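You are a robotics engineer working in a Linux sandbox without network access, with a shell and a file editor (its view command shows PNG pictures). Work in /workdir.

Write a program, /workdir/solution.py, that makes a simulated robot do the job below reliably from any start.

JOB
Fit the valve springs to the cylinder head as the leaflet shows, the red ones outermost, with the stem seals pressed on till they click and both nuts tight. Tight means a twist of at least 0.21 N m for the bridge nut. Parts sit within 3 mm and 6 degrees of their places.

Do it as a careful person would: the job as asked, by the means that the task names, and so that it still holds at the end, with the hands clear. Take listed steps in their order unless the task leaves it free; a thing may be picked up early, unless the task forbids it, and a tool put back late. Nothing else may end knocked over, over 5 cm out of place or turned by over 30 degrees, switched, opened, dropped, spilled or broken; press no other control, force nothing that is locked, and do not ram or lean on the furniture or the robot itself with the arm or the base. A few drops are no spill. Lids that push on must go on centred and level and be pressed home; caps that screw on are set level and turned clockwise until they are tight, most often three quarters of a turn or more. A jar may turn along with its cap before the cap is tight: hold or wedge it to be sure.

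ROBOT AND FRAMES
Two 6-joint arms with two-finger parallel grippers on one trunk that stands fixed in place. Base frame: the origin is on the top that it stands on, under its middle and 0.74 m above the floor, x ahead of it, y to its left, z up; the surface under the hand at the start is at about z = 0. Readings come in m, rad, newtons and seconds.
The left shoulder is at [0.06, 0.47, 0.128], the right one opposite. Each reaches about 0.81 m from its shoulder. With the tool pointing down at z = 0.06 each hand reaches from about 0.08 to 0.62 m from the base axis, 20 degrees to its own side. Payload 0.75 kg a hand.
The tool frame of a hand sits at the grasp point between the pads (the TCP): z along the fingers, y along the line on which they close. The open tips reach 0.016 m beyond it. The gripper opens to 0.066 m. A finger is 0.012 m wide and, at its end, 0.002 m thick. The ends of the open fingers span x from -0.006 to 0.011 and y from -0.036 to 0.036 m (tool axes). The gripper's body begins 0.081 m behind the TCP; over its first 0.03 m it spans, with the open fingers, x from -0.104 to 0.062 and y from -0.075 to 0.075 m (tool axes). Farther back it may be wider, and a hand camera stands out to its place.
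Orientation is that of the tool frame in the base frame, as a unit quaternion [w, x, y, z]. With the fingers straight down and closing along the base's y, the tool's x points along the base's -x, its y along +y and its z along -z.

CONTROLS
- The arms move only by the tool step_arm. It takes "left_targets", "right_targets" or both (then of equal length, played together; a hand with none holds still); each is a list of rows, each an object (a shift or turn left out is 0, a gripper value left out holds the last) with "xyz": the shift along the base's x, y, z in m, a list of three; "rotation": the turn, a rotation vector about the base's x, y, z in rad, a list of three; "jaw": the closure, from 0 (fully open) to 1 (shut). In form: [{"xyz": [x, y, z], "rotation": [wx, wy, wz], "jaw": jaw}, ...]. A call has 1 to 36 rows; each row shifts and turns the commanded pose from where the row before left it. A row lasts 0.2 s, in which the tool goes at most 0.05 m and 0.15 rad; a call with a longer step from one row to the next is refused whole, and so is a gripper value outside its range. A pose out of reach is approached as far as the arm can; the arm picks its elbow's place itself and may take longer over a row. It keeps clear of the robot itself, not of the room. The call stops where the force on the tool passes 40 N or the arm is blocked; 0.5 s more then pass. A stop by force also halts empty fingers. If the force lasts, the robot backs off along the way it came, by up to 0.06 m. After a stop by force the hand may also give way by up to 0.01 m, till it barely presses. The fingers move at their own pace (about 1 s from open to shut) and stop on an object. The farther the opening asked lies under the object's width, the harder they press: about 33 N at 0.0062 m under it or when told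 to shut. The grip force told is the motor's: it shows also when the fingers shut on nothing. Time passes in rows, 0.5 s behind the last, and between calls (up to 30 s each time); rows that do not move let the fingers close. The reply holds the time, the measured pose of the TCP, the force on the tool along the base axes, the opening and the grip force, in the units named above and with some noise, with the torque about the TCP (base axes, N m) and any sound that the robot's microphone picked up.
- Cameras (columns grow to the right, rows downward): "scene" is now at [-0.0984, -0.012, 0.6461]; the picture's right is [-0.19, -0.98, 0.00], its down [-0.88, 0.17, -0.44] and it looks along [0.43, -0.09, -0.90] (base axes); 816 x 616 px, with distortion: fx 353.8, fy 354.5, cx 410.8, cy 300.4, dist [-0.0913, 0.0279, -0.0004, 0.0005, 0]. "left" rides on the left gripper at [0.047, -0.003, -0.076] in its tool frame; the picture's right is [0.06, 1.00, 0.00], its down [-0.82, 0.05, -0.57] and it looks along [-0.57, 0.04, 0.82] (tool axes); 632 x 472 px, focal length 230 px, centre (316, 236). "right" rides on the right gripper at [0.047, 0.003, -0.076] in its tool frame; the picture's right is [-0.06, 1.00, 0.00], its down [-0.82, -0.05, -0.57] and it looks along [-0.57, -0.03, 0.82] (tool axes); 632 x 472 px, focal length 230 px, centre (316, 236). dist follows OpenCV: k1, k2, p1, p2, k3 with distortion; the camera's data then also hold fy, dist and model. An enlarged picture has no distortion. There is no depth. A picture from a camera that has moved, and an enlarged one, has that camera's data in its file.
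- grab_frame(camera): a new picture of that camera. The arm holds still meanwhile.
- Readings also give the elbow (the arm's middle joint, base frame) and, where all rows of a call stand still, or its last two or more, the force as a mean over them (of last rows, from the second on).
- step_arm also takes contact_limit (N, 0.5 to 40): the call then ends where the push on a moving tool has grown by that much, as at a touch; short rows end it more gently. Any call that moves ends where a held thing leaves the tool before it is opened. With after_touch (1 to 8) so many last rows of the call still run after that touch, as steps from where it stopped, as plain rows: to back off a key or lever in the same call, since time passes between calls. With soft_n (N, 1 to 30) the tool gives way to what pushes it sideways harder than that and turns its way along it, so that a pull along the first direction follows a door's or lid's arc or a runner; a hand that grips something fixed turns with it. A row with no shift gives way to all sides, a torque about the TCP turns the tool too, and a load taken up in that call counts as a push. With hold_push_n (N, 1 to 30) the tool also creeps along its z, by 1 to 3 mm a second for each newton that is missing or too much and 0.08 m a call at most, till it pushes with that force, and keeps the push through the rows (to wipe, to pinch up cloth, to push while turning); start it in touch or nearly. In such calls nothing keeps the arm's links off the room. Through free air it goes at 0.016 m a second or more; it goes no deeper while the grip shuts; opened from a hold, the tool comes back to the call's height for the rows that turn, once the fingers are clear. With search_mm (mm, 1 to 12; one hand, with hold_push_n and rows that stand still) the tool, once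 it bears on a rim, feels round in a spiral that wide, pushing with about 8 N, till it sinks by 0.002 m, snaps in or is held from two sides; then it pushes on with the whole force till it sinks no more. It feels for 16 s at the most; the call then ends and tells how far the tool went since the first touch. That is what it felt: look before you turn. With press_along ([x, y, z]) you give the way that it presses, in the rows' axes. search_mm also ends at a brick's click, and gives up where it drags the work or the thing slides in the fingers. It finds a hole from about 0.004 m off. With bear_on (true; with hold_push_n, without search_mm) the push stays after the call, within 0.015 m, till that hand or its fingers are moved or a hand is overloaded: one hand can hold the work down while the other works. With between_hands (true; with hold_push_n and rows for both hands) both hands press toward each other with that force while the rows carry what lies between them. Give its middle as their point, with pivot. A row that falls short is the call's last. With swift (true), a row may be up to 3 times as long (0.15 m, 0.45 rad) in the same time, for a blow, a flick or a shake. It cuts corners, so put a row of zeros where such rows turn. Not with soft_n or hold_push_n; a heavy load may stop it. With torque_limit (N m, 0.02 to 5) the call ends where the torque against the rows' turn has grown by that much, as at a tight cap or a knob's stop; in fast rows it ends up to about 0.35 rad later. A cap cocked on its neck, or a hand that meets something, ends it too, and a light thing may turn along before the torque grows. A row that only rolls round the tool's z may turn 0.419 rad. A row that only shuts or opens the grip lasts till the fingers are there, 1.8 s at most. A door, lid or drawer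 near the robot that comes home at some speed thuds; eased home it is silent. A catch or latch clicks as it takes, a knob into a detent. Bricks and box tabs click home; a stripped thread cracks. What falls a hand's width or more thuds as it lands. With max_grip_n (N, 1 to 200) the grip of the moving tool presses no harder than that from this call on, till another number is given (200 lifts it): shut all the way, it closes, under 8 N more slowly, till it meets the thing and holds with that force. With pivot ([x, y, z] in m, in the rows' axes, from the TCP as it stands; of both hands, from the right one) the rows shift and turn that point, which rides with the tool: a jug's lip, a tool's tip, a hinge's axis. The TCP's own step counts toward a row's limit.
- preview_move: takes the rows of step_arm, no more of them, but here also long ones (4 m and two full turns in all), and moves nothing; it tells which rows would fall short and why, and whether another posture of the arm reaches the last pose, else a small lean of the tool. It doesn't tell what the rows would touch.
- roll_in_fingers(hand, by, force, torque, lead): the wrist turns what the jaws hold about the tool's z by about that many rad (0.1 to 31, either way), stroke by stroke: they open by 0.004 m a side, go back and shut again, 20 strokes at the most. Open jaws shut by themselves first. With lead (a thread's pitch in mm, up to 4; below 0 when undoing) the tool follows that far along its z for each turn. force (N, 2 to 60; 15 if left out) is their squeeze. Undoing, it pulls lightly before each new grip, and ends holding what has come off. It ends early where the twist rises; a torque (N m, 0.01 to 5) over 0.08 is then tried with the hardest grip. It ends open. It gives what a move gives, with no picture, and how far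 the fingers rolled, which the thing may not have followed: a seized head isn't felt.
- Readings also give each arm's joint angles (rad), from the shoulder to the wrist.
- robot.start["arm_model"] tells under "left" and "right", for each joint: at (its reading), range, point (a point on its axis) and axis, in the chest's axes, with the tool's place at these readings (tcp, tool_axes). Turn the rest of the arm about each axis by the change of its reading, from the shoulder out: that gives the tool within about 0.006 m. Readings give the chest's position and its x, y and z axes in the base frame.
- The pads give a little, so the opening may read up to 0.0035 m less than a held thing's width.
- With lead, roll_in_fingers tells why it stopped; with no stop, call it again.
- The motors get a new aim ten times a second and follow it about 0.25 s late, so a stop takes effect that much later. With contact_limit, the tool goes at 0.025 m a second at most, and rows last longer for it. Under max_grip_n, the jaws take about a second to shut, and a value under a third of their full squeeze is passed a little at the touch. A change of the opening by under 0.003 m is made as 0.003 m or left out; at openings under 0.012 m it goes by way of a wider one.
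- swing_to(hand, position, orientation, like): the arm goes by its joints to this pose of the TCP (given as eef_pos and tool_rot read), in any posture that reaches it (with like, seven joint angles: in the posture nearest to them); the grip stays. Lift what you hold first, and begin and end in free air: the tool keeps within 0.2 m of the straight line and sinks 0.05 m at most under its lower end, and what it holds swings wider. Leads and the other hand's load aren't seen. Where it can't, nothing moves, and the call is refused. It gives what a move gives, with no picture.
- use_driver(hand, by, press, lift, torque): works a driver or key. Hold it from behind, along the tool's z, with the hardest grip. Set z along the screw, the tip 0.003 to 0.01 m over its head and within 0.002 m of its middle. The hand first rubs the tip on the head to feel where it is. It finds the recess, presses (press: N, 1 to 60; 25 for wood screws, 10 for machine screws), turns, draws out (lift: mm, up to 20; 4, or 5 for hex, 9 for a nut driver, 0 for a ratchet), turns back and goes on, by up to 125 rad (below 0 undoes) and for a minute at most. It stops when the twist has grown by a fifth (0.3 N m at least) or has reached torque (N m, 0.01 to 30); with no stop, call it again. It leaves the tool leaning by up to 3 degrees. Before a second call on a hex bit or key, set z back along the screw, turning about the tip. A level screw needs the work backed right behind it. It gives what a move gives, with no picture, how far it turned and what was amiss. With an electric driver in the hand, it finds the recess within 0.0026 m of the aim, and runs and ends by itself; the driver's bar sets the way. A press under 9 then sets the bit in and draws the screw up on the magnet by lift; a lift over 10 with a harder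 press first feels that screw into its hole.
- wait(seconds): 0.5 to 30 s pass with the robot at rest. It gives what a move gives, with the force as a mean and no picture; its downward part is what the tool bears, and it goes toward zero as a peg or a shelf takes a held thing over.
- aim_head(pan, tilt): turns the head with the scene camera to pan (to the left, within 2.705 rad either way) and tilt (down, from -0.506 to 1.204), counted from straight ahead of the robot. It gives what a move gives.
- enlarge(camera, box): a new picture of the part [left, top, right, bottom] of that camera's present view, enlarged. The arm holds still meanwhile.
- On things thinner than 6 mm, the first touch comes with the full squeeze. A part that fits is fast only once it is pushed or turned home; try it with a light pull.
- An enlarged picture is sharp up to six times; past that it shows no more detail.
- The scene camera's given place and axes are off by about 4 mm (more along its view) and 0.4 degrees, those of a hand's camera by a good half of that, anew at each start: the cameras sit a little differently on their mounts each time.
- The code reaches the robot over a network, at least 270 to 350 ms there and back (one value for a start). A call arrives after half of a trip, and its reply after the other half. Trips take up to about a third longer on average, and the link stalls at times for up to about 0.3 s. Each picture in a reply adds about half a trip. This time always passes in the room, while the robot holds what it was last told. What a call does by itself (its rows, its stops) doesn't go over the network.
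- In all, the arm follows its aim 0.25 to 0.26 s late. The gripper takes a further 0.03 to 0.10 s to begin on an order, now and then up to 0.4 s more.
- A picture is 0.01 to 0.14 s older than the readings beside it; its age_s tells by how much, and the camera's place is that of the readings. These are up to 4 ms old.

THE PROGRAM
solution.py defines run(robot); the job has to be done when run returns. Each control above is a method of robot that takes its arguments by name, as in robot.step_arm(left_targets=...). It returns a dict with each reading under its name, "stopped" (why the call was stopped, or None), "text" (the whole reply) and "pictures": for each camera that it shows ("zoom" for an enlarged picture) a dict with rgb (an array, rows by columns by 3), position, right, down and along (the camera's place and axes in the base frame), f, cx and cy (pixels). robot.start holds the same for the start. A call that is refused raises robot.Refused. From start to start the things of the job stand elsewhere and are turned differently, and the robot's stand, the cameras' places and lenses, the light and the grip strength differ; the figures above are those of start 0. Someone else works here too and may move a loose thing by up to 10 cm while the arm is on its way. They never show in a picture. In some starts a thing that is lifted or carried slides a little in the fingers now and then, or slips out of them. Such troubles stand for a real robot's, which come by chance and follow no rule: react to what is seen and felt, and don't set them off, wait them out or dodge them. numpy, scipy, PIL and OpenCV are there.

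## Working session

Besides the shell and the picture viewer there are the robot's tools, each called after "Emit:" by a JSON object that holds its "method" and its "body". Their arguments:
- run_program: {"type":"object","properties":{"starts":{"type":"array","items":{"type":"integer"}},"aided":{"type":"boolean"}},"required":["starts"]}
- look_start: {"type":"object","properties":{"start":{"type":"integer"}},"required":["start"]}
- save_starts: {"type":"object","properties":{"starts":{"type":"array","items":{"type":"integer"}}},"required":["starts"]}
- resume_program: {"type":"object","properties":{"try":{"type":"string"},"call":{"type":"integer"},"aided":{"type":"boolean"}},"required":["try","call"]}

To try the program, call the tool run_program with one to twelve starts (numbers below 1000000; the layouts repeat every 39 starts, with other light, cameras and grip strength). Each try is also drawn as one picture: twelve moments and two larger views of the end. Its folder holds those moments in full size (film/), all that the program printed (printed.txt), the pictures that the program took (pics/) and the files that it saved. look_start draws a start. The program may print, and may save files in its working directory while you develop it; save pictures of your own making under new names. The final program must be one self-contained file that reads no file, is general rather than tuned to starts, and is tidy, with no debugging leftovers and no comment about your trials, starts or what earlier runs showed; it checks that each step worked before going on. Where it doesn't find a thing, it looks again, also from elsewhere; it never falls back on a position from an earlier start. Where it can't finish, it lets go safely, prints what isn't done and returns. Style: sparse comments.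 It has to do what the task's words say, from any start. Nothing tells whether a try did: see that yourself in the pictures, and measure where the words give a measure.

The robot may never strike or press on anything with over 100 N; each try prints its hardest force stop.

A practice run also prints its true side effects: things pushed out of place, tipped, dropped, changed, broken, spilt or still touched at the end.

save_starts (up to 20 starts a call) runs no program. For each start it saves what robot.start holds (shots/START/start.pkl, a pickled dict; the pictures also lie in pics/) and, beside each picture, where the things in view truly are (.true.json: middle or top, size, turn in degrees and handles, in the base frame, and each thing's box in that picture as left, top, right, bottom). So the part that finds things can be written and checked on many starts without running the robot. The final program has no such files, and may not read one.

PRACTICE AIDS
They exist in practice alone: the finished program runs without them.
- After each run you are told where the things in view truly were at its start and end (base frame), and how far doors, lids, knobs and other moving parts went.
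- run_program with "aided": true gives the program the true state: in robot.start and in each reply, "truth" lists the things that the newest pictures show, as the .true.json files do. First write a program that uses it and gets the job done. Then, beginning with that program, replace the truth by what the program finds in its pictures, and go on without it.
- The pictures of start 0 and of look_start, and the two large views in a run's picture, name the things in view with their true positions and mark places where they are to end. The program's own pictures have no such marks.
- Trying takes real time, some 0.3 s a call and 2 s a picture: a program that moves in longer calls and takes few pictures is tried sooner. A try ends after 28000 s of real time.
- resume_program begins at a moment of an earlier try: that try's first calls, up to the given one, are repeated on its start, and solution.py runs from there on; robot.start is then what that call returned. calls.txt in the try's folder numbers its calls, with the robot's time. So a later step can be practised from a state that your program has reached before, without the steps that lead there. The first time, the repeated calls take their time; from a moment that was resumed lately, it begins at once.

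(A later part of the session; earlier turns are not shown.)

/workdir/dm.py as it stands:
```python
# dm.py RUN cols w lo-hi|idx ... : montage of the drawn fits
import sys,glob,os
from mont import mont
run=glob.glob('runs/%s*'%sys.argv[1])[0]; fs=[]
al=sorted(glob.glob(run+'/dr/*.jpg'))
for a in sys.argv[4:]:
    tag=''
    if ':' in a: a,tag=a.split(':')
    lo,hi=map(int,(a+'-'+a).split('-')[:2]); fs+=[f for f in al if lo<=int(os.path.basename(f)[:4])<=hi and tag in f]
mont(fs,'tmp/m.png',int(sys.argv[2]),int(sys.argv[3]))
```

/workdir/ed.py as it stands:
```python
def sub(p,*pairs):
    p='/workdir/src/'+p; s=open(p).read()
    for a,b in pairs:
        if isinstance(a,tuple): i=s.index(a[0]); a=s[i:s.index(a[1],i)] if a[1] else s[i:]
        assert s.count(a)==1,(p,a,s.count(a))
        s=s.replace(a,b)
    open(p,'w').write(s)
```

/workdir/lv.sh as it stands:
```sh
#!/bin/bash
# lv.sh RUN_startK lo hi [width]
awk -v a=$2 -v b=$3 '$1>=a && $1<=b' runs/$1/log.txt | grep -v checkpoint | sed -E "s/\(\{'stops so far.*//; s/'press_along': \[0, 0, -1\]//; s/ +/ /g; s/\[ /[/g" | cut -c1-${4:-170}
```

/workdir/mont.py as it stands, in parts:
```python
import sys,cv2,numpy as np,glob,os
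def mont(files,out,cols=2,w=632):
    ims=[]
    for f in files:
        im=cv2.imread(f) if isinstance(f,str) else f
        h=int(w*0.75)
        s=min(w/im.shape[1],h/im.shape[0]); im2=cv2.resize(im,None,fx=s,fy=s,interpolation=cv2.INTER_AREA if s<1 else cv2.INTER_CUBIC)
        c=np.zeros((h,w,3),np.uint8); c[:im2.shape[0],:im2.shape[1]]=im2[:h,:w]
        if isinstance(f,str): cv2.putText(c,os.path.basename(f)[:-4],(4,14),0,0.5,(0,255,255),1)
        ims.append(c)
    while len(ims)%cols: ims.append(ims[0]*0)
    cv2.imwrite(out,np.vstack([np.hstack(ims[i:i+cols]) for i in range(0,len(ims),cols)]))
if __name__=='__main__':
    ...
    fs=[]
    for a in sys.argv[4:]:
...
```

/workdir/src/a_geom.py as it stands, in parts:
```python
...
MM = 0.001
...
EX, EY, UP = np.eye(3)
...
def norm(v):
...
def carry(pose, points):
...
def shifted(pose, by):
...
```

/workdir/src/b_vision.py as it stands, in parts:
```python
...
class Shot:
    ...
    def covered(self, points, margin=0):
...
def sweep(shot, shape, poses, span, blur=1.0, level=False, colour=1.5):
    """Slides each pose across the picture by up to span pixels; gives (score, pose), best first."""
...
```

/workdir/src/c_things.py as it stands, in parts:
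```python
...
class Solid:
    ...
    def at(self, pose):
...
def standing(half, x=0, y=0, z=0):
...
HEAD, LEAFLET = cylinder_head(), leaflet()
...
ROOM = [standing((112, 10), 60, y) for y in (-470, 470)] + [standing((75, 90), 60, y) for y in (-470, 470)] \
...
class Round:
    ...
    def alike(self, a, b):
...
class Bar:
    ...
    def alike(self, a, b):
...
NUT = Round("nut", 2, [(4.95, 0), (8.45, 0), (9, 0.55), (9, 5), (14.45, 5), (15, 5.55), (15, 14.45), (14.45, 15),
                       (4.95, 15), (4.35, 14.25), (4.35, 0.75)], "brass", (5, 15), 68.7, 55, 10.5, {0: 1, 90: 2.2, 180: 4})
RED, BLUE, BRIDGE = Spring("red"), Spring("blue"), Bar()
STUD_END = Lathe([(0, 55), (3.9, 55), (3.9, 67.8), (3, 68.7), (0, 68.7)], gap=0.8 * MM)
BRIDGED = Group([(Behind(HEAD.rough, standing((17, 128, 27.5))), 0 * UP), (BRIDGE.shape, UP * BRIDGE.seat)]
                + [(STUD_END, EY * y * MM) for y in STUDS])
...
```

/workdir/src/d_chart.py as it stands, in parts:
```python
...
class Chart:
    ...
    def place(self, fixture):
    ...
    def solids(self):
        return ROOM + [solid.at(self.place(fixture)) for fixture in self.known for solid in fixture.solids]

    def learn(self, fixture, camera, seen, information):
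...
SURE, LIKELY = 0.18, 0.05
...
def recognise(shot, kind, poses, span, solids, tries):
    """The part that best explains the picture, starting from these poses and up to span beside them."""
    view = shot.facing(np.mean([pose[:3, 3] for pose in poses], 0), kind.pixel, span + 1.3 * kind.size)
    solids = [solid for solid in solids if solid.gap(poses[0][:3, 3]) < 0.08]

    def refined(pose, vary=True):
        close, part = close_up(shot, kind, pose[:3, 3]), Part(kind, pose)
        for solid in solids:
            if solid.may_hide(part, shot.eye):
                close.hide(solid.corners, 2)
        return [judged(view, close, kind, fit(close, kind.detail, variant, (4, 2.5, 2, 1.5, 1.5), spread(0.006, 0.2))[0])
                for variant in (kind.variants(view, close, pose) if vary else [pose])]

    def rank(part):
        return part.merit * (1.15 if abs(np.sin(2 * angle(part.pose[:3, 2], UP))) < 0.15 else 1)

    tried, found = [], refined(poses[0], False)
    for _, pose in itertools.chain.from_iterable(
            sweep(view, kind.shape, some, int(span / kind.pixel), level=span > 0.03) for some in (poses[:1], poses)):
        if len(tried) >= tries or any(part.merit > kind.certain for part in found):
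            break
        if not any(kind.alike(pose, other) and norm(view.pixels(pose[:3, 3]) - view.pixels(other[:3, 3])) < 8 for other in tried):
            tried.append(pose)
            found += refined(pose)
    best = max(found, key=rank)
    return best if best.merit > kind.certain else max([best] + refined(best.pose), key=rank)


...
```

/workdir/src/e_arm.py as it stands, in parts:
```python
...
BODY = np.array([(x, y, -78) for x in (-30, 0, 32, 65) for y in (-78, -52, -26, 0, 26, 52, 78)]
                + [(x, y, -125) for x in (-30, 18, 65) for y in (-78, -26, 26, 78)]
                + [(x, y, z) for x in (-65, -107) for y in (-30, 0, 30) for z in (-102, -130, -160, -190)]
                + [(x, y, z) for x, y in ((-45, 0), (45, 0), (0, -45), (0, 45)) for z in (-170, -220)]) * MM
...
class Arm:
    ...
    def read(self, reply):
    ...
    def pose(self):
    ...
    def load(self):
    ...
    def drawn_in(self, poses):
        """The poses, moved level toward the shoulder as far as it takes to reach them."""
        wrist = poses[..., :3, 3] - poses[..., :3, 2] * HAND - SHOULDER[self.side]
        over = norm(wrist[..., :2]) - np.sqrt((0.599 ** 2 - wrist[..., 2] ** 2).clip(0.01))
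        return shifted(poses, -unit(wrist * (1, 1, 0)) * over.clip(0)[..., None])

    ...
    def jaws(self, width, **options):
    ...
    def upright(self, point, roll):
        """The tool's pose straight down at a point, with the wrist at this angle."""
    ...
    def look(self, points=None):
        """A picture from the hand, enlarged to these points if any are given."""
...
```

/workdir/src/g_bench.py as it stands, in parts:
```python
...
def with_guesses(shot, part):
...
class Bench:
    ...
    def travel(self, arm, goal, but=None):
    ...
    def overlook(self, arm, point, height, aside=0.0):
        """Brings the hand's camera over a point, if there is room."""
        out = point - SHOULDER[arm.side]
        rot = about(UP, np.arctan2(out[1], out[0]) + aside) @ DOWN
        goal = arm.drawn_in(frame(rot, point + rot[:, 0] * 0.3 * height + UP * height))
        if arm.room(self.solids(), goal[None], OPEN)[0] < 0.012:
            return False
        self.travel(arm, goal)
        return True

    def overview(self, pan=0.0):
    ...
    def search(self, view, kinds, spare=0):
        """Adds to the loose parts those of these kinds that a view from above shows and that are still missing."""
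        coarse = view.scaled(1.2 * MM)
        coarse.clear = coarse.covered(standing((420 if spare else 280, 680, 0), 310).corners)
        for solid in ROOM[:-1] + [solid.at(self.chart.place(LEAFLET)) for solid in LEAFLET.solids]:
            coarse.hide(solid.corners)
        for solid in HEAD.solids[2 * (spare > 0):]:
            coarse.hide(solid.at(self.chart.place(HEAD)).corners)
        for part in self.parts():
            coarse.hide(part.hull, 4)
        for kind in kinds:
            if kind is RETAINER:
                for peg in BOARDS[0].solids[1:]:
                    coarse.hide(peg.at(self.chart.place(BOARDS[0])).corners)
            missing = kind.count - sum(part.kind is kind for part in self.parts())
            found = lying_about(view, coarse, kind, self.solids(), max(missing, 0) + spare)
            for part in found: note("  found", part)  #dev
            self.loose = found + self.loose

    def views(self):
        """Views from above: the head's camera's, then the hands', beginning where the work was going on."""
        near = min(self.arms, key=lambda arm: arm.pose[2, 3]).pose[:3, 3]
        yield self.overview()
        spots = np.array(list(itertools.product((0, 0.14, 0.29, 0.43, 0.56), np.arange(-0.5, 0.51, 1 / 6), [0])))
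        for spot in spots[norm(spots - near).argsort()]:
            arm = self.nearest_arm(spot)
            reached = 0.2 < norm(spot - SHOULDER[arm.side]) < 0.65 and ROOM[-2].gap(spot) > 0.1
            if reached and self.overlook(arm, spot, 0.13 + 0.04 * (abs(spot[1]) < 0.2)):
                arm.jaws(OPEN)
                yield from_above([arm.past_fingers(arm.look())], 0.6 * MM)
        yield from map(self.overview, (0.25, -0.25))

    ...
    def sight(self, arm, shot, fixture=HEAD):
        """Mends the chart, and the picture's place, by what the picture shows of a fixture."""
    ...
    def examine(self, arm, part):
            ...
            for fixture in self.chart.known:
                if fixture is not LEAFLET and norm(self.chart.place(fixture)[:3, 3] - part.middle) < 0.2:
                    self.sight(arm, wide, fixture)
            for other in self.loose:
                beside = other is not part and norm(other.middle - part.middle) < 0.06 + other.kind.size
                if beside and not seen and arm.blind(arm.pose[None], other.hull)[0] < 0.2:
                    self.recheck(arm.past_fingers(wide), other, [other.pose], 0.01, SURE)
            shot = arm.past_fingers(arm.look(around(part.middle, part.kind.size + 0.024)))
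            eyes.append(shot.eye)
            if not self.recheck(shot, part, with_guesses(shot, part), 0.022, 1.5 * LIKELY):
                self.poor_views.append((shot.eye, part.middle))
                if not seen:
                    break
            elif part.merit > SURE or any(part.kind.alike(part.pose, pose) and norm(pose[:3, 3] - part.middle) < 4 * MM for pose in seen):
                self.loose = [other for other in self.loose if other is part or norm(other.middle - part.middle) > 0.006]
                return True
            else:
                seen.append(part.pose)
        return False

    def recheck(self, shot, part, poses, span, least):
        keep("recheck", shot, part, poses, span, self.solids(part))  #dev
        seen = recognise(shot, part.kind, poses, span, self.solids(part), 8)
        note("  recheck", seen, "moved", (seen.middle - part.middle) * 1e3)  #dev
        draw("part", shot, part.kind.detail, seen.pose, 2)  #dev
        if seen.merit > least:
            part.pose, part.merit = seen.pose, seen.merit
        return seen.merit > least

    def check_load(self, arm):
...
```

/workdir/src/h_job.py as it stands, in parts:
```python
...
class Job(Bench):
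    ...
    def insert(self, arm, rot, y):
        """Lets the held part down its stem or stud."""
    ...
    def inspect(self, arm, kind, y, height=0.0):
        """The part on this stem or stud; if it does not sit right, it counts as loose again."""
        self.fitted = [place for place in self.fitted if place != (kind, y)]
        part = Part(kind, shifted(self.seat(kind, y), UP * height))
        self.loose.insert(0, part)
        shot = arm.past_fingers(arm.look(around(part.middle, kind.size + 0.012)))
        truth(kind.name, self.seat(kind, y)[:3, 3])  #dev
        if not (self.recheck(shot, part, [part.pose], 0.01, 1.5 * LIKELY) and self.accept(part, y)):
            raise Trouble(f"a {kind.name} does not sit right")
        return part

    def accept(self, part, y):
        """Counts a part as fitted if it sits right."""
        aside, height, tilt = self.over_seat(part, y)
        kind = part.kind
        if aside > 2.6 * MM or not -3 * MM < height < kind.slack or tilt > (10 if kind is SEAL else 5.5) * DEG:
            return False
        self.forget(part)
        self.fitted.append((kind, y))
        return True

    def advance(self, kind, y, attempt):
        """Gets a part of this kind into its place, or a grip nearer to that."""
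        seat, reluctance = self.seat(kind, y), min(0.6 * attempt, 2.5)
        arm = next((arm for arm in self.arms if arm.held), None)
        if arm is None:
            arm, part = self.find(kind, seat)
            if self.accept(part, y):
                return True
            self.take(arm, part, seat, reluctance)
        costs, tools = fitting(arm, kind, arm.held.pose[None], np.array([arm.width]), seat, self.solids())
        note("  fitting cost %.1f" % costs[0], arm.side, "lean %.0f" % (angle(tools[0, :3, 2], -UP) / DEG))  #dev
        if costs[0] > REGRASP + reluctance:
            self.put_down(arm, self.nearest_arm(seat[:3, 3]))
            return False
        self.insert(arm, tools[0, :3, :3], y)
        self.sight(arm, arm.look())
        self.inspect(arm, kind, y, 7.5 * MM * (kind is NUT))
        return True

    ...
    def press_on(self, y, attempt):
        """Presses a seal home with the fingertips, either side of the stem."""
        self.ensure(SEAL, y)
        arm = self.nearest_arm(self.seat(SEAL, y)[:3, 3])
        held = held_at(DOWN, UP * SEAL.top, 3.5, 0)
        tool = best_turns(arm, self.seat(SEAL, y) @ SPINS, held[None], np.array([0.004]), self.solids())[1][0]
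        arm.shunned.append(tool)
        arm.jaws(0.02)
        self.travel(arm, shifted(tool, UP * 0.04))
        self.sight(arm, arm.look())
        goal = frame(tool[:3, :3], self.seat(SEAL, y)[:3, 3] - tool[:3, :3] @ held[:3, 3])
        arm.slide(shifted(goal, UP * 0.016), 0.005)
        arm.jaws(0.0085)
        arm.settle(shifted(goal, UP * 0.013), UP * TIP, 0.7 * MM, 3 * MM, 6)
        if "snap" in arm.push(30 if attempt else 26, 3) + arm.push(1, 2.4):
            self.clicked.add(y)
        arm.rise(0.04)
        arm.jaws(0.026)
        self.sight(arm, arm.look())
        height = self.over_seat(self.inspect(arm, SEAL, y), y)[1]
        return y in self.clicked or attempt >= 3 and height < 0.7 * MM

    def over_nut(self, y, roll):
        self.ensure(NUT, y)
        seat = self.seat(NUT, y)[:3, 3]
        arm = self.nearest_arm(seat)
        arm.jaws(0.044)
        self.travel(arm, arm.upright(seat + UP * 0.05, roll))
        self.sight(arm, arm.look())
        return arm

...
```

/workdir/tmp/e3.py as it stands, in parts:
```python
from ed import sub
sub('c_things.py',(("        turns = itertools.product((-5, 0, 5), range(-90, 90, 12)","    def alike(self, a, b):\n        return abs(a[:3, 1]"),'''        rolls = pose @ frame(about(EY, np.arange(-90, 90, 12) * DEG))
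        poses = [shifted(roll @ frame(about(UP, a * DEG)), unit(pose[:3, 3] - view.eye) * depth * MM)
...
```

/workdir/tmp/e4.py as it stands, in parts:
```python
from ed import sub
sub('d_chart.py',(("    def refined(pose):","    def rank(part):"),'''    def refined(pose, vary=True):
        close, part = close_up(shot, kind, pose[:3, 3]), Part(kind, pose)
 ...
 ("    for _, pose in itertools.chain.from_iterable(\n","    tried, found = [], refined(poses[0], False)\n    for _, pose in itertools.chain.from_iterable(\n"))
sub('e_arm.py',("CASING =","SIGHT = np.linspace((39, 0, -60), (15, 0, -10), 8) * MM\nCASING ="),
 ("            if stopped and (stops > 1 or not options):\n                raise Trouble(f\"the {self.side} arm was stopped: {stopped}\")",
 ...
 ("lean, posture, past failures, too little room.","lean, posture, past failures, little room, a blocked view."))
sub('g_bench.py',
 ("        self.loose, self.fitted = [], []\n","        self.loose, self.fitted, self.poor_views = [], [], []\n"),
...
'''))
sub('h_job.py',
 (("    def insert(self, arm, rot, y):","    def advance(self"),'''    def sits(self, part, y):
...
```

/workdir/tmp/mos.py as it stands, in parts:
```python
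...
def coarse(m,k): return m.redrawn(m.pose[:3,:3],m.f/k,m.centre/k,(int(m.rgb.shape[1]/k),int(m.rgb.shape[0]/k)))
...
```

View /workdir/tmp/m.png

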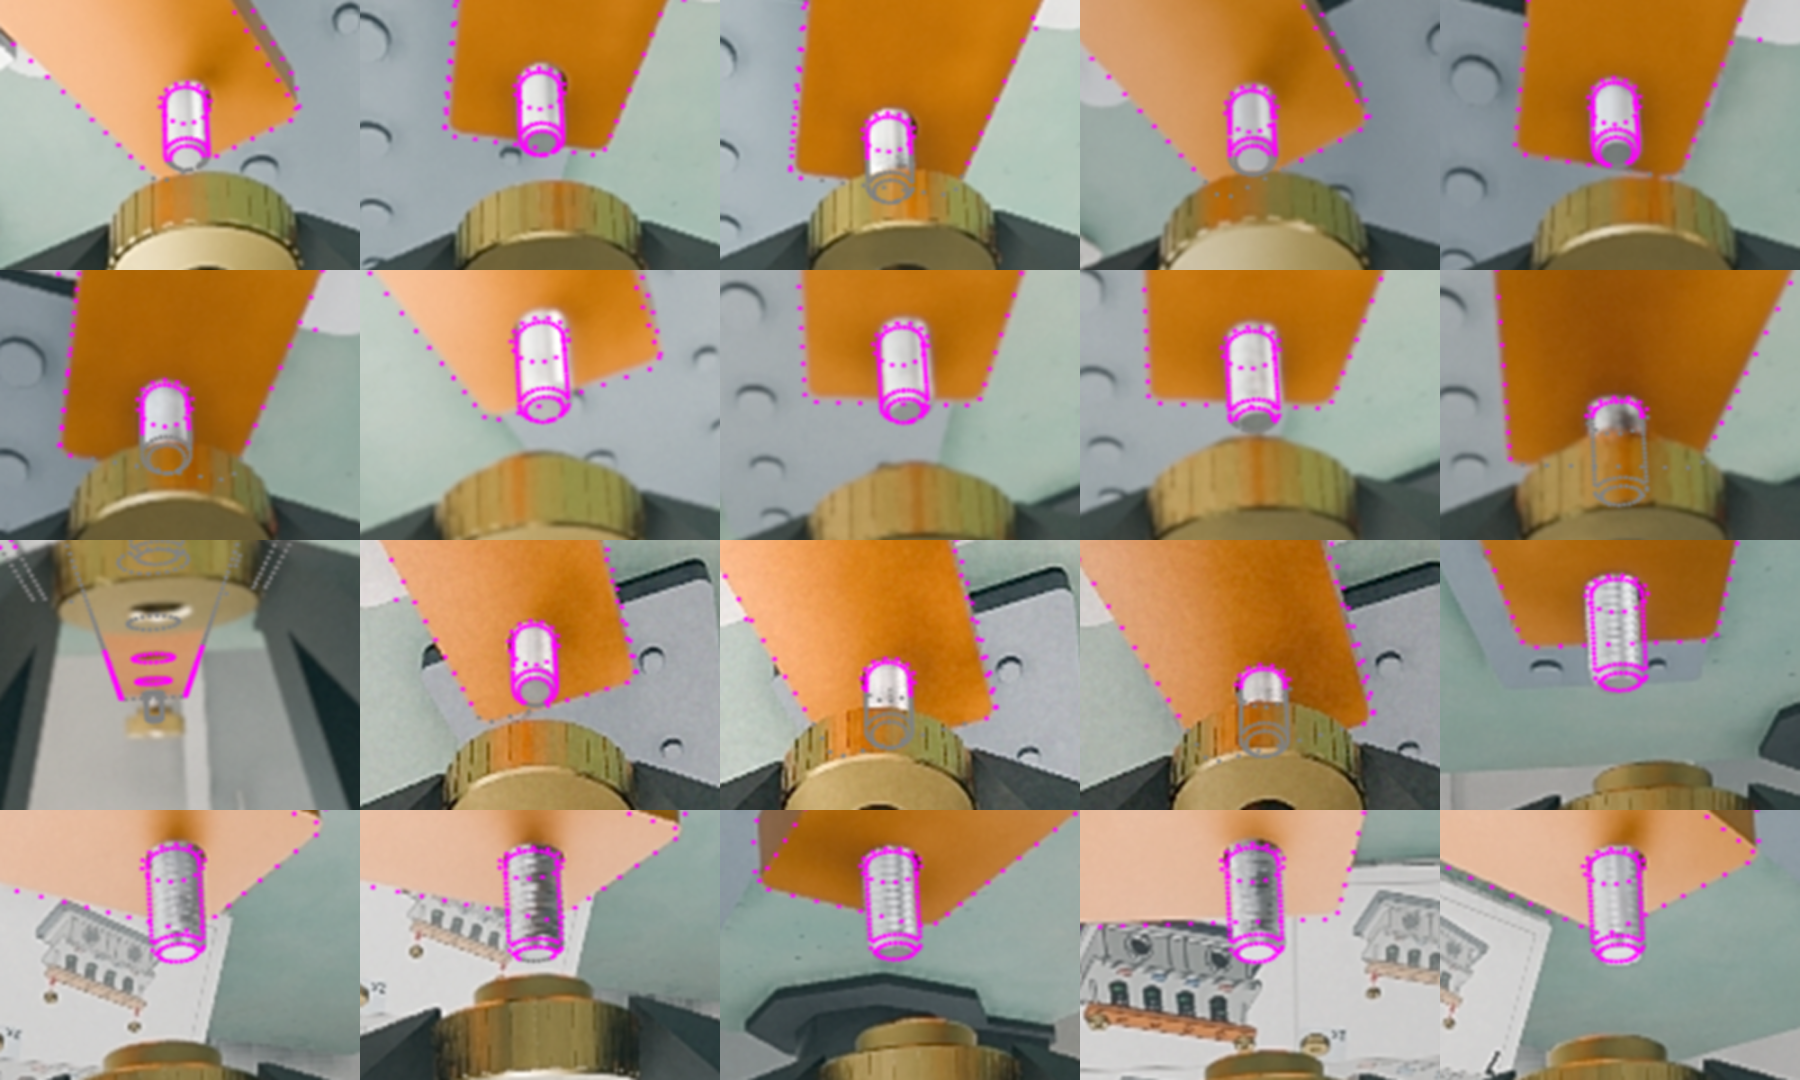

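```bash
cd /workdir && ./py - <<'E'
from ed import sub
sub('c_things.py',
('gap=0.8 * MM)\nBRIDGED','gap=1.2 * MM)\nBRIDGED'),
('''ROOM = [standing((112, 10), 60, y) for y in (-470, 470)] + [standing((75, 90), 60, y) for y in (-470, 470)] \\
    + [standing((45, 200), -10), standing((20, 700, 300), 710)]
''','''TRUNK = standing((45, 200), -10)
ROBOT = [TRUNK] + [standing(half, 60, y) for y in (-470, 470) for half in ((112, 10), (75, 90))]
WALL, TABLE = standing((20, 700, 300), 370, z=-72), standing((340, 580, 0), -20, z=-72)
'''))
sub('d_chart.py',
('''        return ROOM + [solid.at(self.place(fixture)) for fixture in self.known for solid in fixture.solids]
''','''        pieces = [(solid, fixture) for fixture in self.known for solid in fixture.solids + [WALL] * (fixture is HEAD)]
        return ROBOT + [solid.at(self.place(fixture)) for solid, fixture in pieces]
'''),
('''    for _, pose in itertools.chain.from_iterable(
            sweep(view, kind.shape, some, int(span / kind.pixel), level=span > 0.03) for some in (poses[:1], poses)):
''','''    for _, pose in itertools.chain.from_iterable(
            sweep(view, kind.shape, some, int(span / kind.pixel), level=span > 0.03, colour=colour)
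            for some, colour in ((poses[:1], 1.5), (poses[:1], 0), (poses, 1.5))):
'''))
sub('e_arm.py',
('''        """The poses, moved level toward the shoulder as far as it takes to reach them."""
''','''        """The poses, moved level as far as it takes to reach them and to keep off the wall."""
        if HEAD in self.chart.known:
            gap = WALL.at(self.chart.place(HEAD)).gap(carry(poses, BODY)).min(-1)
            poses = shifted(poses, EX * gap.clip(None, 0)[..., None])
'''))
sub('g_bench.py',
('''        coarse.clear = coarse.covered(standing((420 if spare else 280, 680, 0), 310).corners)
        for solid in ROOM[:-1] + [''','''        coarse.clear = coarse.covered(TABLE.at(self.chart.place(HEAD)).corners)
        for solid in ROBOT + ['''),
('ROOM[-2].gap(spot)','TRUNK.gap(spot)'),
('''        spots = np.array(list(itertools.product((0, 0.14, 0.29, 0.43, 0.56), np.arange(-0.5, 0.51, 1 / 6), [0])))
''','''        spots = carry(self.chart.place(HEAD), list(itertools.product(
            (-0.26, -0.13, 0, 0.13, 0.24), np.arange(-0.5, 0.51, 1 / 6), [-HEAD.height])))
'''),
('''            self.travel(arm, goal)
            wide = arm.look()
''','''            eyes.append((goal @ arm.mount)[:3, 3])
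            self.poor_views.append((eyes[-1], part.middle))
            self.travel(arm, goal)
            wide = arm.look()
'''),
('''            eyes.append(shot.eye)
            if not self.recheck(shot, part, with_guesses(shot, part), 0.022, 1.5 * LIKELY):
                self.poor_views.append((shot.eye, part.middle))
                if not seen:
                    break
            elif part.merit > SURE or any(part.kind.alike(part.pose, pose) and norm(pose[:3, 3] - part.middle) < 4 * MM for pose in seen):
                self.loose = [other for other in self.loose if other is part or norm(other.middle - part.middle) > 0.006]
                return True
            else:
                seen.append(part.pose)
        return False
''','''            if self.recheck(shot, part, with_guesses(shot, part), 0.022, 1.5 * LIKELY):
                self.poor_views.pop()
                again = any(part.kind.alike(part.pose, pose) and norm(pose[:3, 3] - part.middle) < 4 * MM for pose in seen)
                if part.merit > SURE or again:
                    self.loose = [other for other in self.loose if other is part or norm(other.middle - part.middle) > 0.006]
                    return True
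                seen.append(part.pose)
            elif not seen and part.merit < SURE or len(eyes) > len(seen) + 1:
                break
        return False
'''),
('''        if seen.merit > least:
            part.pose, part.merit = seen.pose, seen.merit
        return seen.merit > least
''','''        found = seen.merit > (least if norm(seen.middle - part.middle) < span + 0.01 else SURE)
        if found:
            part.pose, part.merit = seen.pose, seen.merit
        return found
'''))
sub('h_job.py',
('''        self.loose.insert(0, part)
        shot = arm''','''        self.loose.insert(0, part)
        self.sight(arm, arm.look())
        shot = arm'''),
('''        self.insert(arm, tools[0, :3, :3], y)
        self.sight(arm, arm.look())
''','''        self.insert(arm, tools[0, :3, :3], y)
'''),
('''        arm.jaws(0.026)
        self.sight(arm, arm.look())
''','''        arm.jaws(0.026)
'''),
('''        self.travel(arm, arm.upright(seat + UP * 0.05, roll))
        self.sight(arm, arm.look())
''','''        self.travel(arm, arm.upright(seat + UP * 0.05, roll))
'''),
('if aside > 2.6 * MM or not','if aside > (5 if kind is NUT else 2.6) * MM or not'))
E
grep -n "ROOM" src/* *.py | head; sed -n '/def examine/,/def check_load/p' src/g_bench.py
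```

```text
solution.py:626:ROOM = [standing((112, 10), 60, y) for y in (-470, 470)] + [standing((75, 90), 60, y) for y in (-470, 470)] \
solution.py:793:        return ROOM + [solid.at(self.place(fixture)) for fixture in self.known for solid in fixture.solids]
solution.py:1474:        for solid in ROOM[:-1] + [solid.at(self.chart.place(LEAFLET)) for solid in LEAFLET.solids]:
solution.py:1496:            reached = 0.2 < norm(spot - SHOULDER[arm.side]) < 0.65 and ROOM[-2].gap(spot) > 0.1
    def examine(self, arm, part):
        """Looks closely at a loose part and at those beside it, from elsewhere too if in doubt."""
        seen, eyes = [], [eye for eye, point in self.poor_views if norm(point - part.middle) < 0.02]
        arm.jaws(0.05)
        for _ in range(3):
            goal = next((goal for goal in viewpoints(arm, part, self.solids(part))
                         if all(norm((goal @ arm.mount)[:3, 3] - eye) > 0.06 for eye in eyes)), None)
            if goal is None:
                break
            eyes.append((goal @ arm.mount)[:3, 3])
            self.poor_views.append((eyes[-1], part.middle))
            self.travel(arm, goal)
            wide = arm.look()
            for fixture in self.chart.known:
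                if fixture is not LEAFLET and norm(self.chart.place(fixture)[:3, 3] - part.middle) < 0.2:
                    self.sight(arm, wide, fixture)
            for other in self.loose:
                beside = other is not part and norm(other.middle - part.middle) < 0.06 + other.kind.size
                if beside and not seen and arm.blind(arm.pose[None], other.hull)[0] < 0.2:
                    self.recheck(arm.past_fingers(wide), other, [other.pose], 0.01, SURE)
            shot = arm.past_fingers(arm.look(around(part.middle, part.kind.size + 0.024)))
            if self.recheck(shot, part, with_guesses(shot, part), 0.022, 1.5 * LIKELY):
                self.poor_views.pop()
                again = any(part.kind.alike(part.pose, pose) and norm(pose[:3, 3] - part.middle) < 4 * MM for pose in seen)
                if part.merit > SURE or again:
                    self.loose = [other for other in self.loose if other is part or norm(other.middle - part.middle) > 0.006]
                    return True
                seen.append(part.pose)
            elif not seen and part.merit < SURE or len(eyes) > len(seen) + 1:
                break
        return False

    def recheck(self, shot, part, poses, span, least):
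        keep("recheck", shot, part, poses, span, self.solids(part))  #dev
        seen = recognise(shot, part.kind, poses, span, self.solids(part), 8)
        note("  recheck", seen, "moved", (seen.middle - part.middle) * 1e3)  #dev
        draw("part", shot, part.kind.detail, seen.pose, 2)  #dev
        found = seen.merit > (least if norm(seen.middle - part.middle) < span + 0.01 else SURE)
        if found:
            part.pose, part.merit = seen.pose, seen.merit
        return found

    def check_load(self, arm):
```

```bash
cd /workdir && ./py - <<'E'
from ed import sub
sub('g_bench.py',('elif not seen and part.merit < SURE or len(eyes) > len(seen) + 1:','elif not seen:'))
E
time ./py ovb.py 022 023
```

```text
022_start31 blue spring 0.12 47 
022_start4 retainer 0.09 399 
023_start17 retainer 0.12 18 
023_start21 seal 0.00 999 
023_start31 blue spring 0.13 48 
bridge 16 [0.235 0.458 0.49 ]
red spring 32 [0.201 0.257 0.305]
blue spring 30 [0.151 0.225 0.289]
seal 63 [0.123 0.245 0.348]
nut 32 [0.124 0.136 0.317]
retainer 62 [0.227 0.346 0.426]
real	2m54.423s
user	5m21.209s
sys	0m6.949s
```

```bash
cd /workdir && for k in 3 13 21 30 31; do echo == $k; awk '/run_down 113 -0.003/{p=1} p' runs/023_start$k/log.txt | grep -E "#####|stroke|over seat" | uniq | sed -E 's/stopped in row ([0-9]+) \([a-z]+ hand\): the torque grew by the amount asked[^q]*/STOP r\1 /; s/ +/ /g' | cut -c1-120; done
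```

```text
== 3
 698 1330 ##### run_down 113 -0.003 attempt 0
 703 1339 over seat [-0.26 -0.55 0.86] tilt 0.9
 707 1355 stroke 0.1 STOP r29 q6 1.50 [-0.04, -0.05, -0.19] None nut in tool [ 0.44 0.01 13.02]
 709 1359 ##### tighten 113 attempt 0
 713 1364 over seat [-0.54 0.12 0.11] tilt 0.7
 718 1376 stroke 0.28 None q6 0.37 [-0.08, 0.09, 0.34] None nut in tool [ 2.26 -0.07 13.36]
 721 1378 over seat [-0.37 0.38 -0.08] tilt 0.3
 724 1386 stroke 0.28 STOP r9 q6 0.37 [-0.07, -0.1, 0.06] None nut in tool [ 4.9 -0.16 13.75]
 726 1390 ##### tighten -113 attempt 0
 731 1399 over seat [ 0.2 -0.01 -0.51] tilt 0.3
 734 1407 stroke 0.28 STOP r5 q6 0.12 [0.09, 0.04, 0.04] None nut in tool [ 1.84 -0.54 13.54]
== 13
 811 1621 ##### run_down 113 -0.003 attempt 0
 816 1631 over seat [-0.16 -0.11 0.75] tilt 0.8
 820 1648 stroke 0.1 STOP r27 q6 0.96 [-0.09, 0.13, -0.22] None nut in tool [-1.64 -0.45 13.01]
 822 1652 ##### tighten 113 attempt 0
 826 1656 over seat [ 0.23 -0.37 -0.3 ] tilt 0.1
 831 1668 stroke 0.28 None q6 0.33 [0.07, -0.09, 0.26] None nut in tool [ 3.53 0.23 12.25]
 834 1671 over seat [ 0.13 -0.31 -0.49] tilt 0.3
 837 1679 stroke 0.28 None q6 0.34 [-0.09, -0.08, 0.09] None nut in tool [ 3. 0.35 12.16]
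 840 1682 over seat [ 0.24 -0.21 -0.24] tilt 0.7
 844 1690 stroke 0.28 None q6 0.33 [0.09, 0.19, 0.38] None nut in tool [ 3.84 0.1 11.49]
 847 1694 over seat [ 0.01 -0.34 -0.53] tilt 0.4
 850 1701 stroke 0.28 STOP r7 q6 0.23 [0.1, 0.15, -0.13] None nut in tool [ 3.82 -0.26 13.59]
 852 1705 ##### tighten -113 attempt 0
 857 1714 over seat [-0.23 0.71 -0.73] tilt 0.7
 860 1723 stroke 0.28 None q6 0.39 [0.05, -0.12, 0.26] None nut in tool [ 2.25 0.21 11.76]
 863 1726 over seat [-0.36 1. -0.94] tilt 0.1
 866 1733 stroke 0.28 None q6 0.38 [-0.01, -0.01, 0.2] None nut in tool [ 4.72 0.59 12.28]
 869 1736 over seat [-0.35 0.85 -1.07] tilt 0.3
 872 1743 stroke 0.28 None q6 0.39 [0.05, 0.05, 0.21] None nut in tool [ 3.84 0.63 13.01]
 875 1746 over seat [-0.47 1.03 -1.02] tilt 0.1
 877 1750 stroke 0.28 STOP r3 q6 0.13 [-0.02, 0.09, -0.07] None nut in tool [ 3.27 0.98 13.86]
== 21
 716 1372 ##### run_down 113 -0.003 attempt 0
 721 1382 over seat [ 0.38 -0.03 0.98] tilt 0.5
 725 1398 stroke 0.1 STOP r30 q6 1.46 [-0.03, 0.03, -0.16] None nut in tool [ 0.95 0.03 13.39]
 727 1402 ##### tighten 113 attempt 0
 731 1407 over seat [ 0.09 -0.05 -0.04] tilt 0.7
 734 1415 stroke 0.28 None q6 0.47 [0.08, -0.2, 0.22] None nut in tool [ 3.22 -0.53 13.66]
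 737 1418 over seat [-0.03 -0.11 -0.39] tilt 0.2
 741 1427 stroke 0.28 None q6 0.46 [0.17, -0.01, 0.25] None nut in tool [ 3.79 -0.66 14.29]
 744 1430 over seat [-0.06 -0.02 -0.39] tilt 0.2
 749 1440 stroke 0.28 None q6 0.45 [0.08, -0.13, 0.31] None nut in tool [ 3.17 -0.85 13.51]
 752 1443 over seat [ 0.11 -0.1 -0.2 ] tilt 0.2
 755 1450 stroke 0.28 None q6 0.46 [-0.07, -0.05, 0.28] None nut in tool [ 2.51 -0.45 13.44]
 758 1454 over seat [-0.04 -0.11 -0.48] tilt 0.6
 761 1460 stroke 0.28 None q6 0.45 [0.11, 0.01, 0.38] None nut in tool [ 1.71 -0.68 12.52]
 764 1463 over seat [ 0.07 -0.07 -0.48] tilt 0.2
 768 1471 stroke 0.28 STOP r9 q6 0.42 [-0.07, 0.0, -0.14] None nut in tool [ 2.13 -0.71 14.94]
 770 1475 ##### tighten -113 attempt 0
 775 1485 over seat [-0.6 0.46 -0.77] tilt 0.5
 780 1495 stroke 0.28 STOP r6 q6 0.17 [0.07, 0.18, -0.12] None nut in tool [ 3.68 0.72 14.31]
== 30
 788 1516 ##### run_down 113 -0.003 attempt 0
 793 1526 over seat [ 0.42 -0.1 0.89] tilt 0.6
 798 1546 stroke 0.1 STOP r33 q6 1.83 [0.09, 0.0, -0.18] None nut in tool [ 0.11 0.3 13.75]
 800 1550 ##### tighten 113 attempt 0
 804 1556 over seat [ 0.45 -0.07 0.01] tilt 0.5
 807 1565 stroke 0.28 None q6 0.37 [-0.15, 0.05, 0.28] None nut in tool [ 4.56 0.08 12.96]
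 810 1568 over seat [ 0.3 -0.17 -0.05] tilt 0.2
 813 1575 stroke 0.28 None q6 0.37 [-0.16, -0.01, 0.33] None nut in tool [ 2.77 -0.01 11.73]
 816 1578 over seat [ 0.25 -0.06 -0.25] tilt 0.1
 818 1585 stroke 0.28 None q6 0.37 [-0.12, -0.16, 0.31] None nut in tool [ 3.88 0.08 14.51]
 821 1588 over seat [ 0.38 0.02 -0.09] tilt 0.4
 825 1596 stroke 0.28 None q6 0.37 [-0.04, -0.09, 0.29] None nut in tool [ 1.25 -0.04 11.22]
 828 1599 over seat [ 0.47 -0.09 -0.03] tilt 0.4
 832 1605 stroke 0.28 STOP r4 q6 0.13 [0.08, 0.08, -0.27] None nut in tool [ 3.16 -0.17 13.99]
 834 1609 ##### tighten -113 attempt 0
 839 1618 over seat [ 0.5 0.5 -0.93] tilt 0.1
 842 1626 stroke 0.28 None q6 0.34 [-0.03, 0.11, 0.42] None nut in tool [ 2.75 -0.28 13.72]
 845 1629 over seat [ 0.42 0.57 -1.01] tilt 0.4
 849 1637 stroke 0.28 None q6 0.33 [0.08, 0.01, 0.46] None nut in tool [ 2.02 -0.12 11.01]
 852 1640 over seat [ 0.45 0.81 -1.23] tilt 0.2
 854 1646 stroke 0.28 STOP r9 q6 0.33 [0.07, -0.11, -0.03] None nut in tool [ 1.87 0.06 12.23]
== 31
 672 1339 ##### run_down 113 -0.003 attempt 0
 677 1348 over seat [-0.06 -0.35 0.65] tilt 0.0
 681 1366 stroke 0.1 STOP r34 q6 2.16 [0.02, 0.04, -0.22] None nut in tool [ 0.54 0.87 12.53]
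 683 1370 ##### tighten 113 attempt 0
 687 1377 over seat [-0.3 0.38 -0.11] tilt 0.4
 693 1390 stroke 0.28 None q6 0.33 [-0.15, -0.05, 0.34] None nut in tool [ 3.06 -0.12 11.45]
 696 1393 over seat [-0.05 0.88 -0.32] tilt 0.1
 701 1403 stroke 0.28 None q6 0.33 [-0.03, 0.02, 0.35] None nut in tool [ 4.4 0.07 14.1 ]
 704 1406 over seat [-0.11 0.77 -0.4 ] tilt 0.0
 707 1412 stroke 0.28 None q6 0.33 [-0.02, 0.03, 0.26] None nut in tool [ 3.23 0.1 12.9 ]
 710 1415 over seat [-0.12 0.97 -0.12] tilt 0.4
 713 1420 stroke 0.28 STOP r3 q6 0.05 [0.1, 0.13, -0.18] None nut in tool [ 3.16 0.58 12.4 ]
 715 1424 ##### tighten -113 attempt 0
 720 1434 over seat [-0.54 0.41 -0.49] tilt 2.8
 723 1442 stroke 0.28 STOP r8 q6 0.27 [-0.06, 0.04, -0.11] None nut in tool [ 2.95 -0.8 12.65]
```

```bash
cd /workdir && ./lv.sh 023_start21 124 150 150; ./lv.sh 023_start29 43 50 150
```

```text
 124 237 TRUTH stem seal [0.325, -0.075, 0.085] tilt 0
 124 237 recheck seal 0.26 [327.0 -73.4 84.5] t1 moved [-0.05 -0.09 -0.04]
 124 237 over seat [-0.05 -0.09 -0.04] tilt 1.1
 124 237 over seat [-0.05 -0.09 -0.04] tilt 1.1
 124 237 ##### advance seal 25 attempt 0
 125 239 > step l 1 [0. 0. 0.] 0.24242424242424243 pos [244.1 463.8 299.2] F [-0.3 -0.9 0.1] w 50.4 
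 126 244 > step r 19 [-87.5 -400.1 139.7] pos [243.9 -473.2 301.3] F [2.2 0.5 3.4] w 26.0 
 127 248 > step l 12 [-21.7 -148. -233.1] pos [224.1 317.3 67.6] F [0.6 0.5 1.5] w 50.4 
 128 248 sight spring board 0.52 13 [-0.38 0.72 0.44 -0.1 0.26 0.08]
 129 248 recheck seal 0.32 [247.8 299.0 11.4] t92 moved [-1.58 1.67 3.76]
 129 248 over seat [-78.85 322.25 -73.12] tilt 92.4
 129 248 grip seal tilt 92 lean 40 [3.1 0. 14.5] cost 2.3 [1. 4. 4.6 inf]
 130 251 > step l 1 [0. 0. 0.] 0.5878787878787879 pos [223.2 317.3 66.2] F [1.2 -0.7 0.5] w 27.3 
 131 255 > step l 13 [28.5 -38.1 -33.3] pos [253.2 274.2 38.2] F [1.6 -3.4 8.9] w 27.3 
 132 255 recheck seal 0.25 [249.2 297.0 7.5] t90 moved [1.37 -1.92 -3.93]
 133 257 > step l 3 [3.3 -1.2 -8.2] pos [256.2 270.3 30.5] F [0.6 -4.4 11.6] w 27.3 
 134 258 > step l 2 [-5.9 8.6 -2.6] pos [256.3 271. 30.2] F [6. -9.5 15.9] w 27.3 
 135 260 > step l 2 [-2. 3.7 -1.2] pos [255.7 272.4 30.8] F [7.7 -12.4 19. ] w 27.3 
 136 262 > step l 4 [-3.5 11.5 -13. ] {'contact_limit': 18} pos [258.3 272. 24.3] F [8.8 -20.2 32.3] w 27.3 
 136 262 TROUBLE the left hand met something
 137 263 > step l 1 [0. 0. 0.] 0.5257575757575758 pos [258.4 272.4 23.9] F [9.1 -20.1 31.5] w 31.5 
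 138 265 > step l 5 [5.2 -11. 40.4] pos [245.1 292. 44.1] F [0.6 -1.4 -2.2] w 31.5 
 139 266 > step r 1 [0. 0. 0.] 0.5454545454545454 pos [242.8 -473.8 300.4] F [1.4 0. 1. ] w 29.9 
 139 266 ##### advance seal 25 attempt 1
 140 267 > step l 1 [0. 0. 0.] 0.24242424242424243 pos [245.1 291.6 45.2] F [0.8 -1.4 -1.4] w 50.4 
 141 271 > step l 12 [-24.8 28.9 16.6] pos [222.2 319. 64.4] F [1.2 -3.2 -0.7] w 50.4 
 142 271 sight spring board 0.47 13 [-0.65 1.09 0.39 -0.05 0.24 -0.08]
 143 271 recheck seal 0.36 [249.7 297.6 8.0] t90 moved [0.5 0.57 0.55]
 143 271 over seat [-76.94 320.88 -76.5 ] tilt 90.0
 143 271 grip seal tilt 90 lean 40 [3.1 0. 14.5] cost 3.8 [1. 4.6 5.2 inf]
 144 274 > step l 1 [0. 0. 0.] 0.5878787878787879 pos [222.5 319.6 64.1] F [1.9 -1.8 -0.5] w 27.3 
 145 278 > step l 13 [30.8 -41.6 -36. ] pos [253. 276.5 29.7] F [0.9 -0.2 2.2] w 27.3 
 146 278 recheck seal 0.23 [249.4 297.2 7.7] t90 moved [-0.27 -0.36 -0.35]
 147 280 > step l 3 [-2.3 9.9 -12.3] {'contact_limit': 18} pos [249.9 284.5 18. ] F [0.6 -3.9 7.1] w 27.3 
 148 282 > step l 2 [1.4 -1. 5.3] {'contact_limit': 18} pos [249.9 284.6 18.1] F [1.4 -4.1 -1.3] w 27.6 
 149 283 > step l 2 [-1.5 2.9 -6. ] {'contact_limit': 18} pos [250.1 285.3 17.9] F [1.5 -6. 7.4] w 27.3 
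 149 283 miss [0.11 0.87 -0.53 1.3 1.44 0.4 ]
 150 284 > step l 1 [0. 0. 0.] 1.0 pos [249.6 287. 16.6] F [0.2 -1.4 3.8] w 14.0 
 150 284 closed 14.0 force [0.2 -1.4 3.8]
 43 80 sight spring board 0.62 13 [0.49 1. -0.14 -0.05 -0.27 0.06]
 44 80 recheck seal 0.48 [296.4 296.5 20.9] t1 moved [0.55 1.14 0.34]
 44 80 over seat [19.49 319.9 -63.6 ] tilt 0.7
 44 80 grip seal tilt 1 lean 0 [3.5 0. 12.8] cost 0.1 [0.1 3. inf inf]
 45 84 > step l 1 [0. 0. 0.] 0.5878787878787879 pos [269.1 311.9 82.4] F [-1.6 1.6 -1.2] w 27.0 
 46 86 > step l 5 [28.2 -18.7 -33. ] pos [297.8 292.5 50.7] F [-1.5 1.8 1. ] w 27.0 
 47 86 recheck seal 0.00 [296.3 297.1 20.8] t1 moved [-0.09 0.65 -0.1 ]
 47 86 TROUBLE a seal is no longer where it was
 48 88 > step l 1 [0. 0. 0.] 0.5303030303030303 pos [297.6 292.2 50.7] F [-1.8 1.3 0.7] w 31.0 
 49 90 > step l 5 [-0.5 0.3 34.5] pos [294.3 293.3 77.5] F [-0.1 0.6 -2.9] w 31.0 
 50 91 > step r 1 [0. 0. 0.] 0.39393939393939403 pos [246.2 -471.2 300.6] F [0. 0.5 -0.1] w 40.0 
 50 91 ##### advance seal -75 attempt 1
```

```bash
cd /workdir && cat tmp/col.py; ./py dm.py 023_start21 3 500 128-146
```

```text
from dv import *
def look(run,cp,calls):
    job,n,extra=unp('runs/%s/cp_%s.pkl'%(run,cp))
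    C={c[0]:c for c in pickle.load(open('runs/%s/calls.pkl'%run,'rb'))}
    print(run,'head',job.chart[HEAD],'leaflet',job.chart[LEAFLET],'B0',job.chart[BOARDS[0]])
    for k,side in calls:
        arm=[a for a in job.arms if a.side==side][0]; r=C[k][3]; arm.read(r); P=arm.pose
        F=np.array(r[side+'_wrist_force']); T=np.array(r[side+'_torque'])
        print(k,'pos',P[:3,3]*1e3,'x',P[:3,0],'y',P[:3,1],'z',P[:3,2],'F',F,'T',T,'q',arm.joints)
        # line of action in the tool frame
        f,t=P[:3,:3].T@F,P[:3,:3].T@T; p0=np.cross(f,t)/(f@f); print('   line in tool: point',p0*1e3,'dir',unit(f))
        for nm,pts in (('fingers',fingers(arm.width)),('body',BODY)):
            cl=carry(P,pts); g=[(s.gap(cl).min(),i) for i,s in enumerate(job.solids())]; g.sort(); s=job.solids()[g[0][1]]
            print('  ',nm,[(round(a*1e3,1),i) for a,i in g[:3]],'half',s.half*1e3,'pt',pts[s.gap(cl).argmin()]*1e3)
look('022_start10','adv_red75_0',[(307,'left'),(310,'left')])
look('022_start1','adv_red75_0',[(339,'left'),(341,'left'),(352,'left')])
```

View /workdir/tmp/m.png

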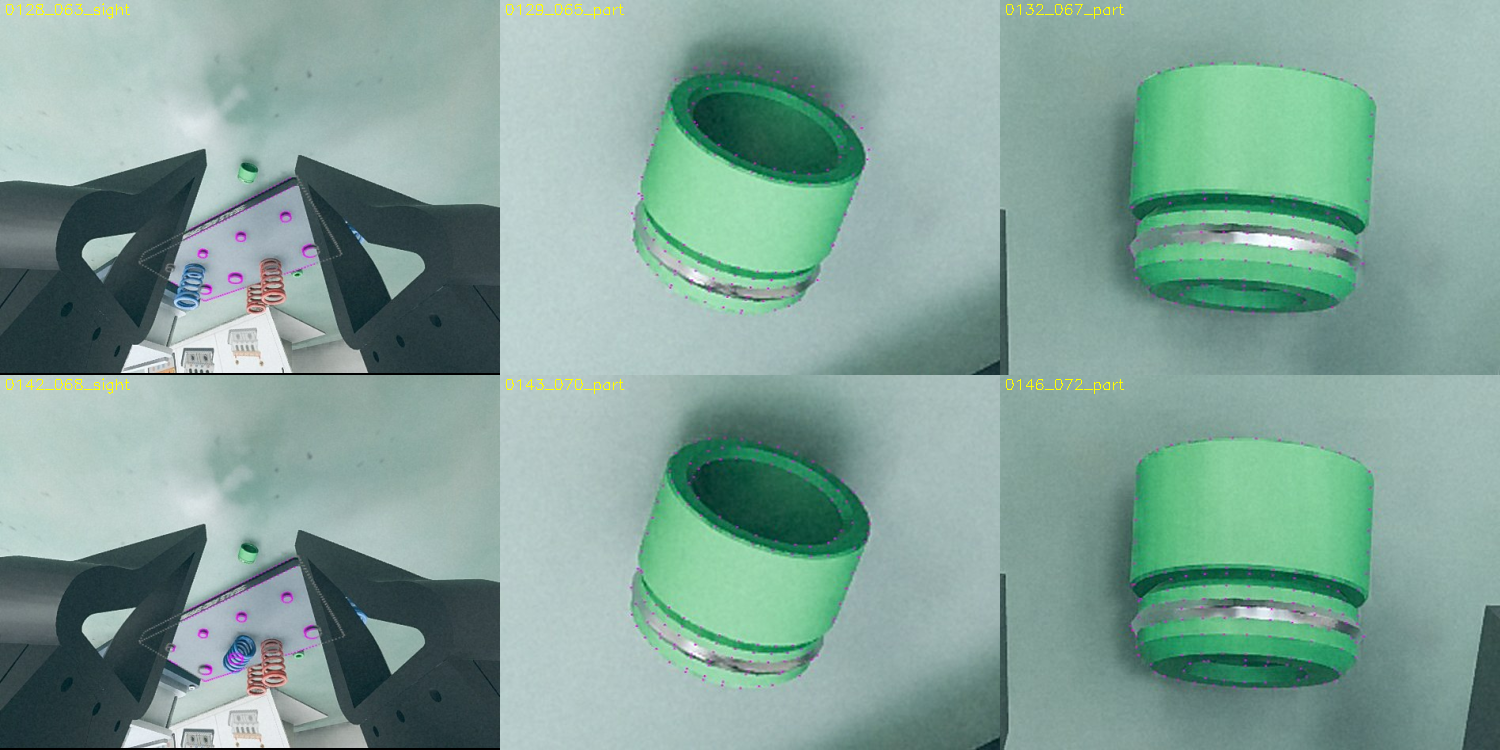

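```bash
cd /workdir && grep found runs/023_start21/log.txt | head -12 | cut -c1-80; sed -i '/^look(/d' tmp/col.py && ./py - <<'E'
exec(open('tmp/col.py').read())
look('023_start21','adv_seal25_0',[(131,'left'),(133,'left'),(136,'left')])
import json
for t in json.load(open(glob.glob('shots/21/pics/*scene.true.json')[0]))['things']:
    if 'valve spring' in t['name']: print(t['name'],t['centre'],t['tilt'])
E
```

```text
  41    65   found bridge 0.50 [483.6 -414.7 14.6] t9
  41    65   found red spring 0.35 [364.6 244.8 36.0] t0
  41    65   found red spring 0.30 [406.5 195.2 19.8] t0
  41    65   found blue spring 0.29 [331.2 191.3 34.8] t3
  41    65   found blue spring 0.28 [341.8 340.4 19.9] t180
  41    65   found seal 0.42 [291.0 215.1 20.4] t2
  41    65   found seal 0.35 [396.4 333.2 6.4] t2
  41    65   found seal 0.18 [249.4 297.3 7.6] t91
  41    65   found nut 0.38 [249.7 -452.0 7.7] t0
  41    65   found nut 0.37 [287.1 -342.0 10.2] t27
  41    65   found retainer 0.43 [389.8 -362.1 19.3] t1
  41    65   found retainer 0.43 [377.4 -247.4 19.4] t1
023_start21 head [ 0.327 -0.048  0.007] leaflet [ 0.507 -0.047  0.114] B0 [ 0.335  0.221 -0.055]
131 pos [257.011 274.546  37.893] x [-0.609  0.559  0.563] y [0.772 0.581 0.258] z [-0.182  0.592 -0.785] F [ 1.6 -3.4  8.9] T [-0.73 -0.41 -0.02] q [-0.927  0.355  1.915  0.186  1.513 -0.055]
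   line in tool: point [-81.899 -18.188 -21.834] dir [ 0.221  0.162 -0.962]
   fingers [(np.float64(16.5), 43), (np.float64(19.0), 20), (np.float64(34.6), 28)] half [7.6 6.5] pt [ -1.5  -13.65  15.8 ]
   body [(np.float64(10.9), 44), (np.float64(17.7), 17), (np.float64(35.1), 5)] half [13. 20.] pt [-107.    0. -102.]
133 pos [259.981 270.642  30.15 ] x [-0.606  0.559  0.567] y [0.774 0.578 0.258] z [-0.184  0.595 -0.783] F [ 0.6 -4.4 11.6] T [-1.07 -0.67  0.04] q [-0.927  0.387  1.896  0.187  1.504 -0.055]
   line in tool: point [-93.617 -17.034 -31.052] dir [ 0.302  0.073 -0.951]
   fingers [(np.float64(11.1), 20), (np.float64(13.5), 43), (np.float64(28.7), 27)] half [ 60. 105.  27.] pt [-2.58  16.651 12.8  ]
   body [(np.float64(14.3), 44), (np.float64(15.0), 17), (np.float64(26.4), 5)] half [13. 20.] pt [-107.    0. -102.]
136 pos [262.092 272.267  23.999] x [-0.615  0.579  0.536] y [0.773 0.576 0.264] z [-0.156  0.577 -0.802] F [  8.8 -20.2  32.3] T [-3.16 -1.86 -0.36] q [-0.926  0.376  1.924  0.2    1.451 -0.062]
   line in tool: point [-92.639 -17.076  -2.125] dir [ 0.005  0.095 -0.996]
   fingers [(np.float64(5.0), 20), (np.float64(9.9), 43), (np.float64(24.6), 27)] half [ 60. 105.  27.] pt [-2.58  16.651 12.8  ]
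   body [(np.float64(13.9), 44), (np.float64(16.5), 17), (np.float64(26.5), 20)] half [13. 20.] pt [-107.    0. -102.]
red valve spring [0.365, 0.244, 0.034] 0
blue valve spring [0.341, 0.339, 0.02] 0
blue valve spring [0.33, 0.19, 0.034] 0
red valve spring [0.405, 0.193, 0.02] 0
```

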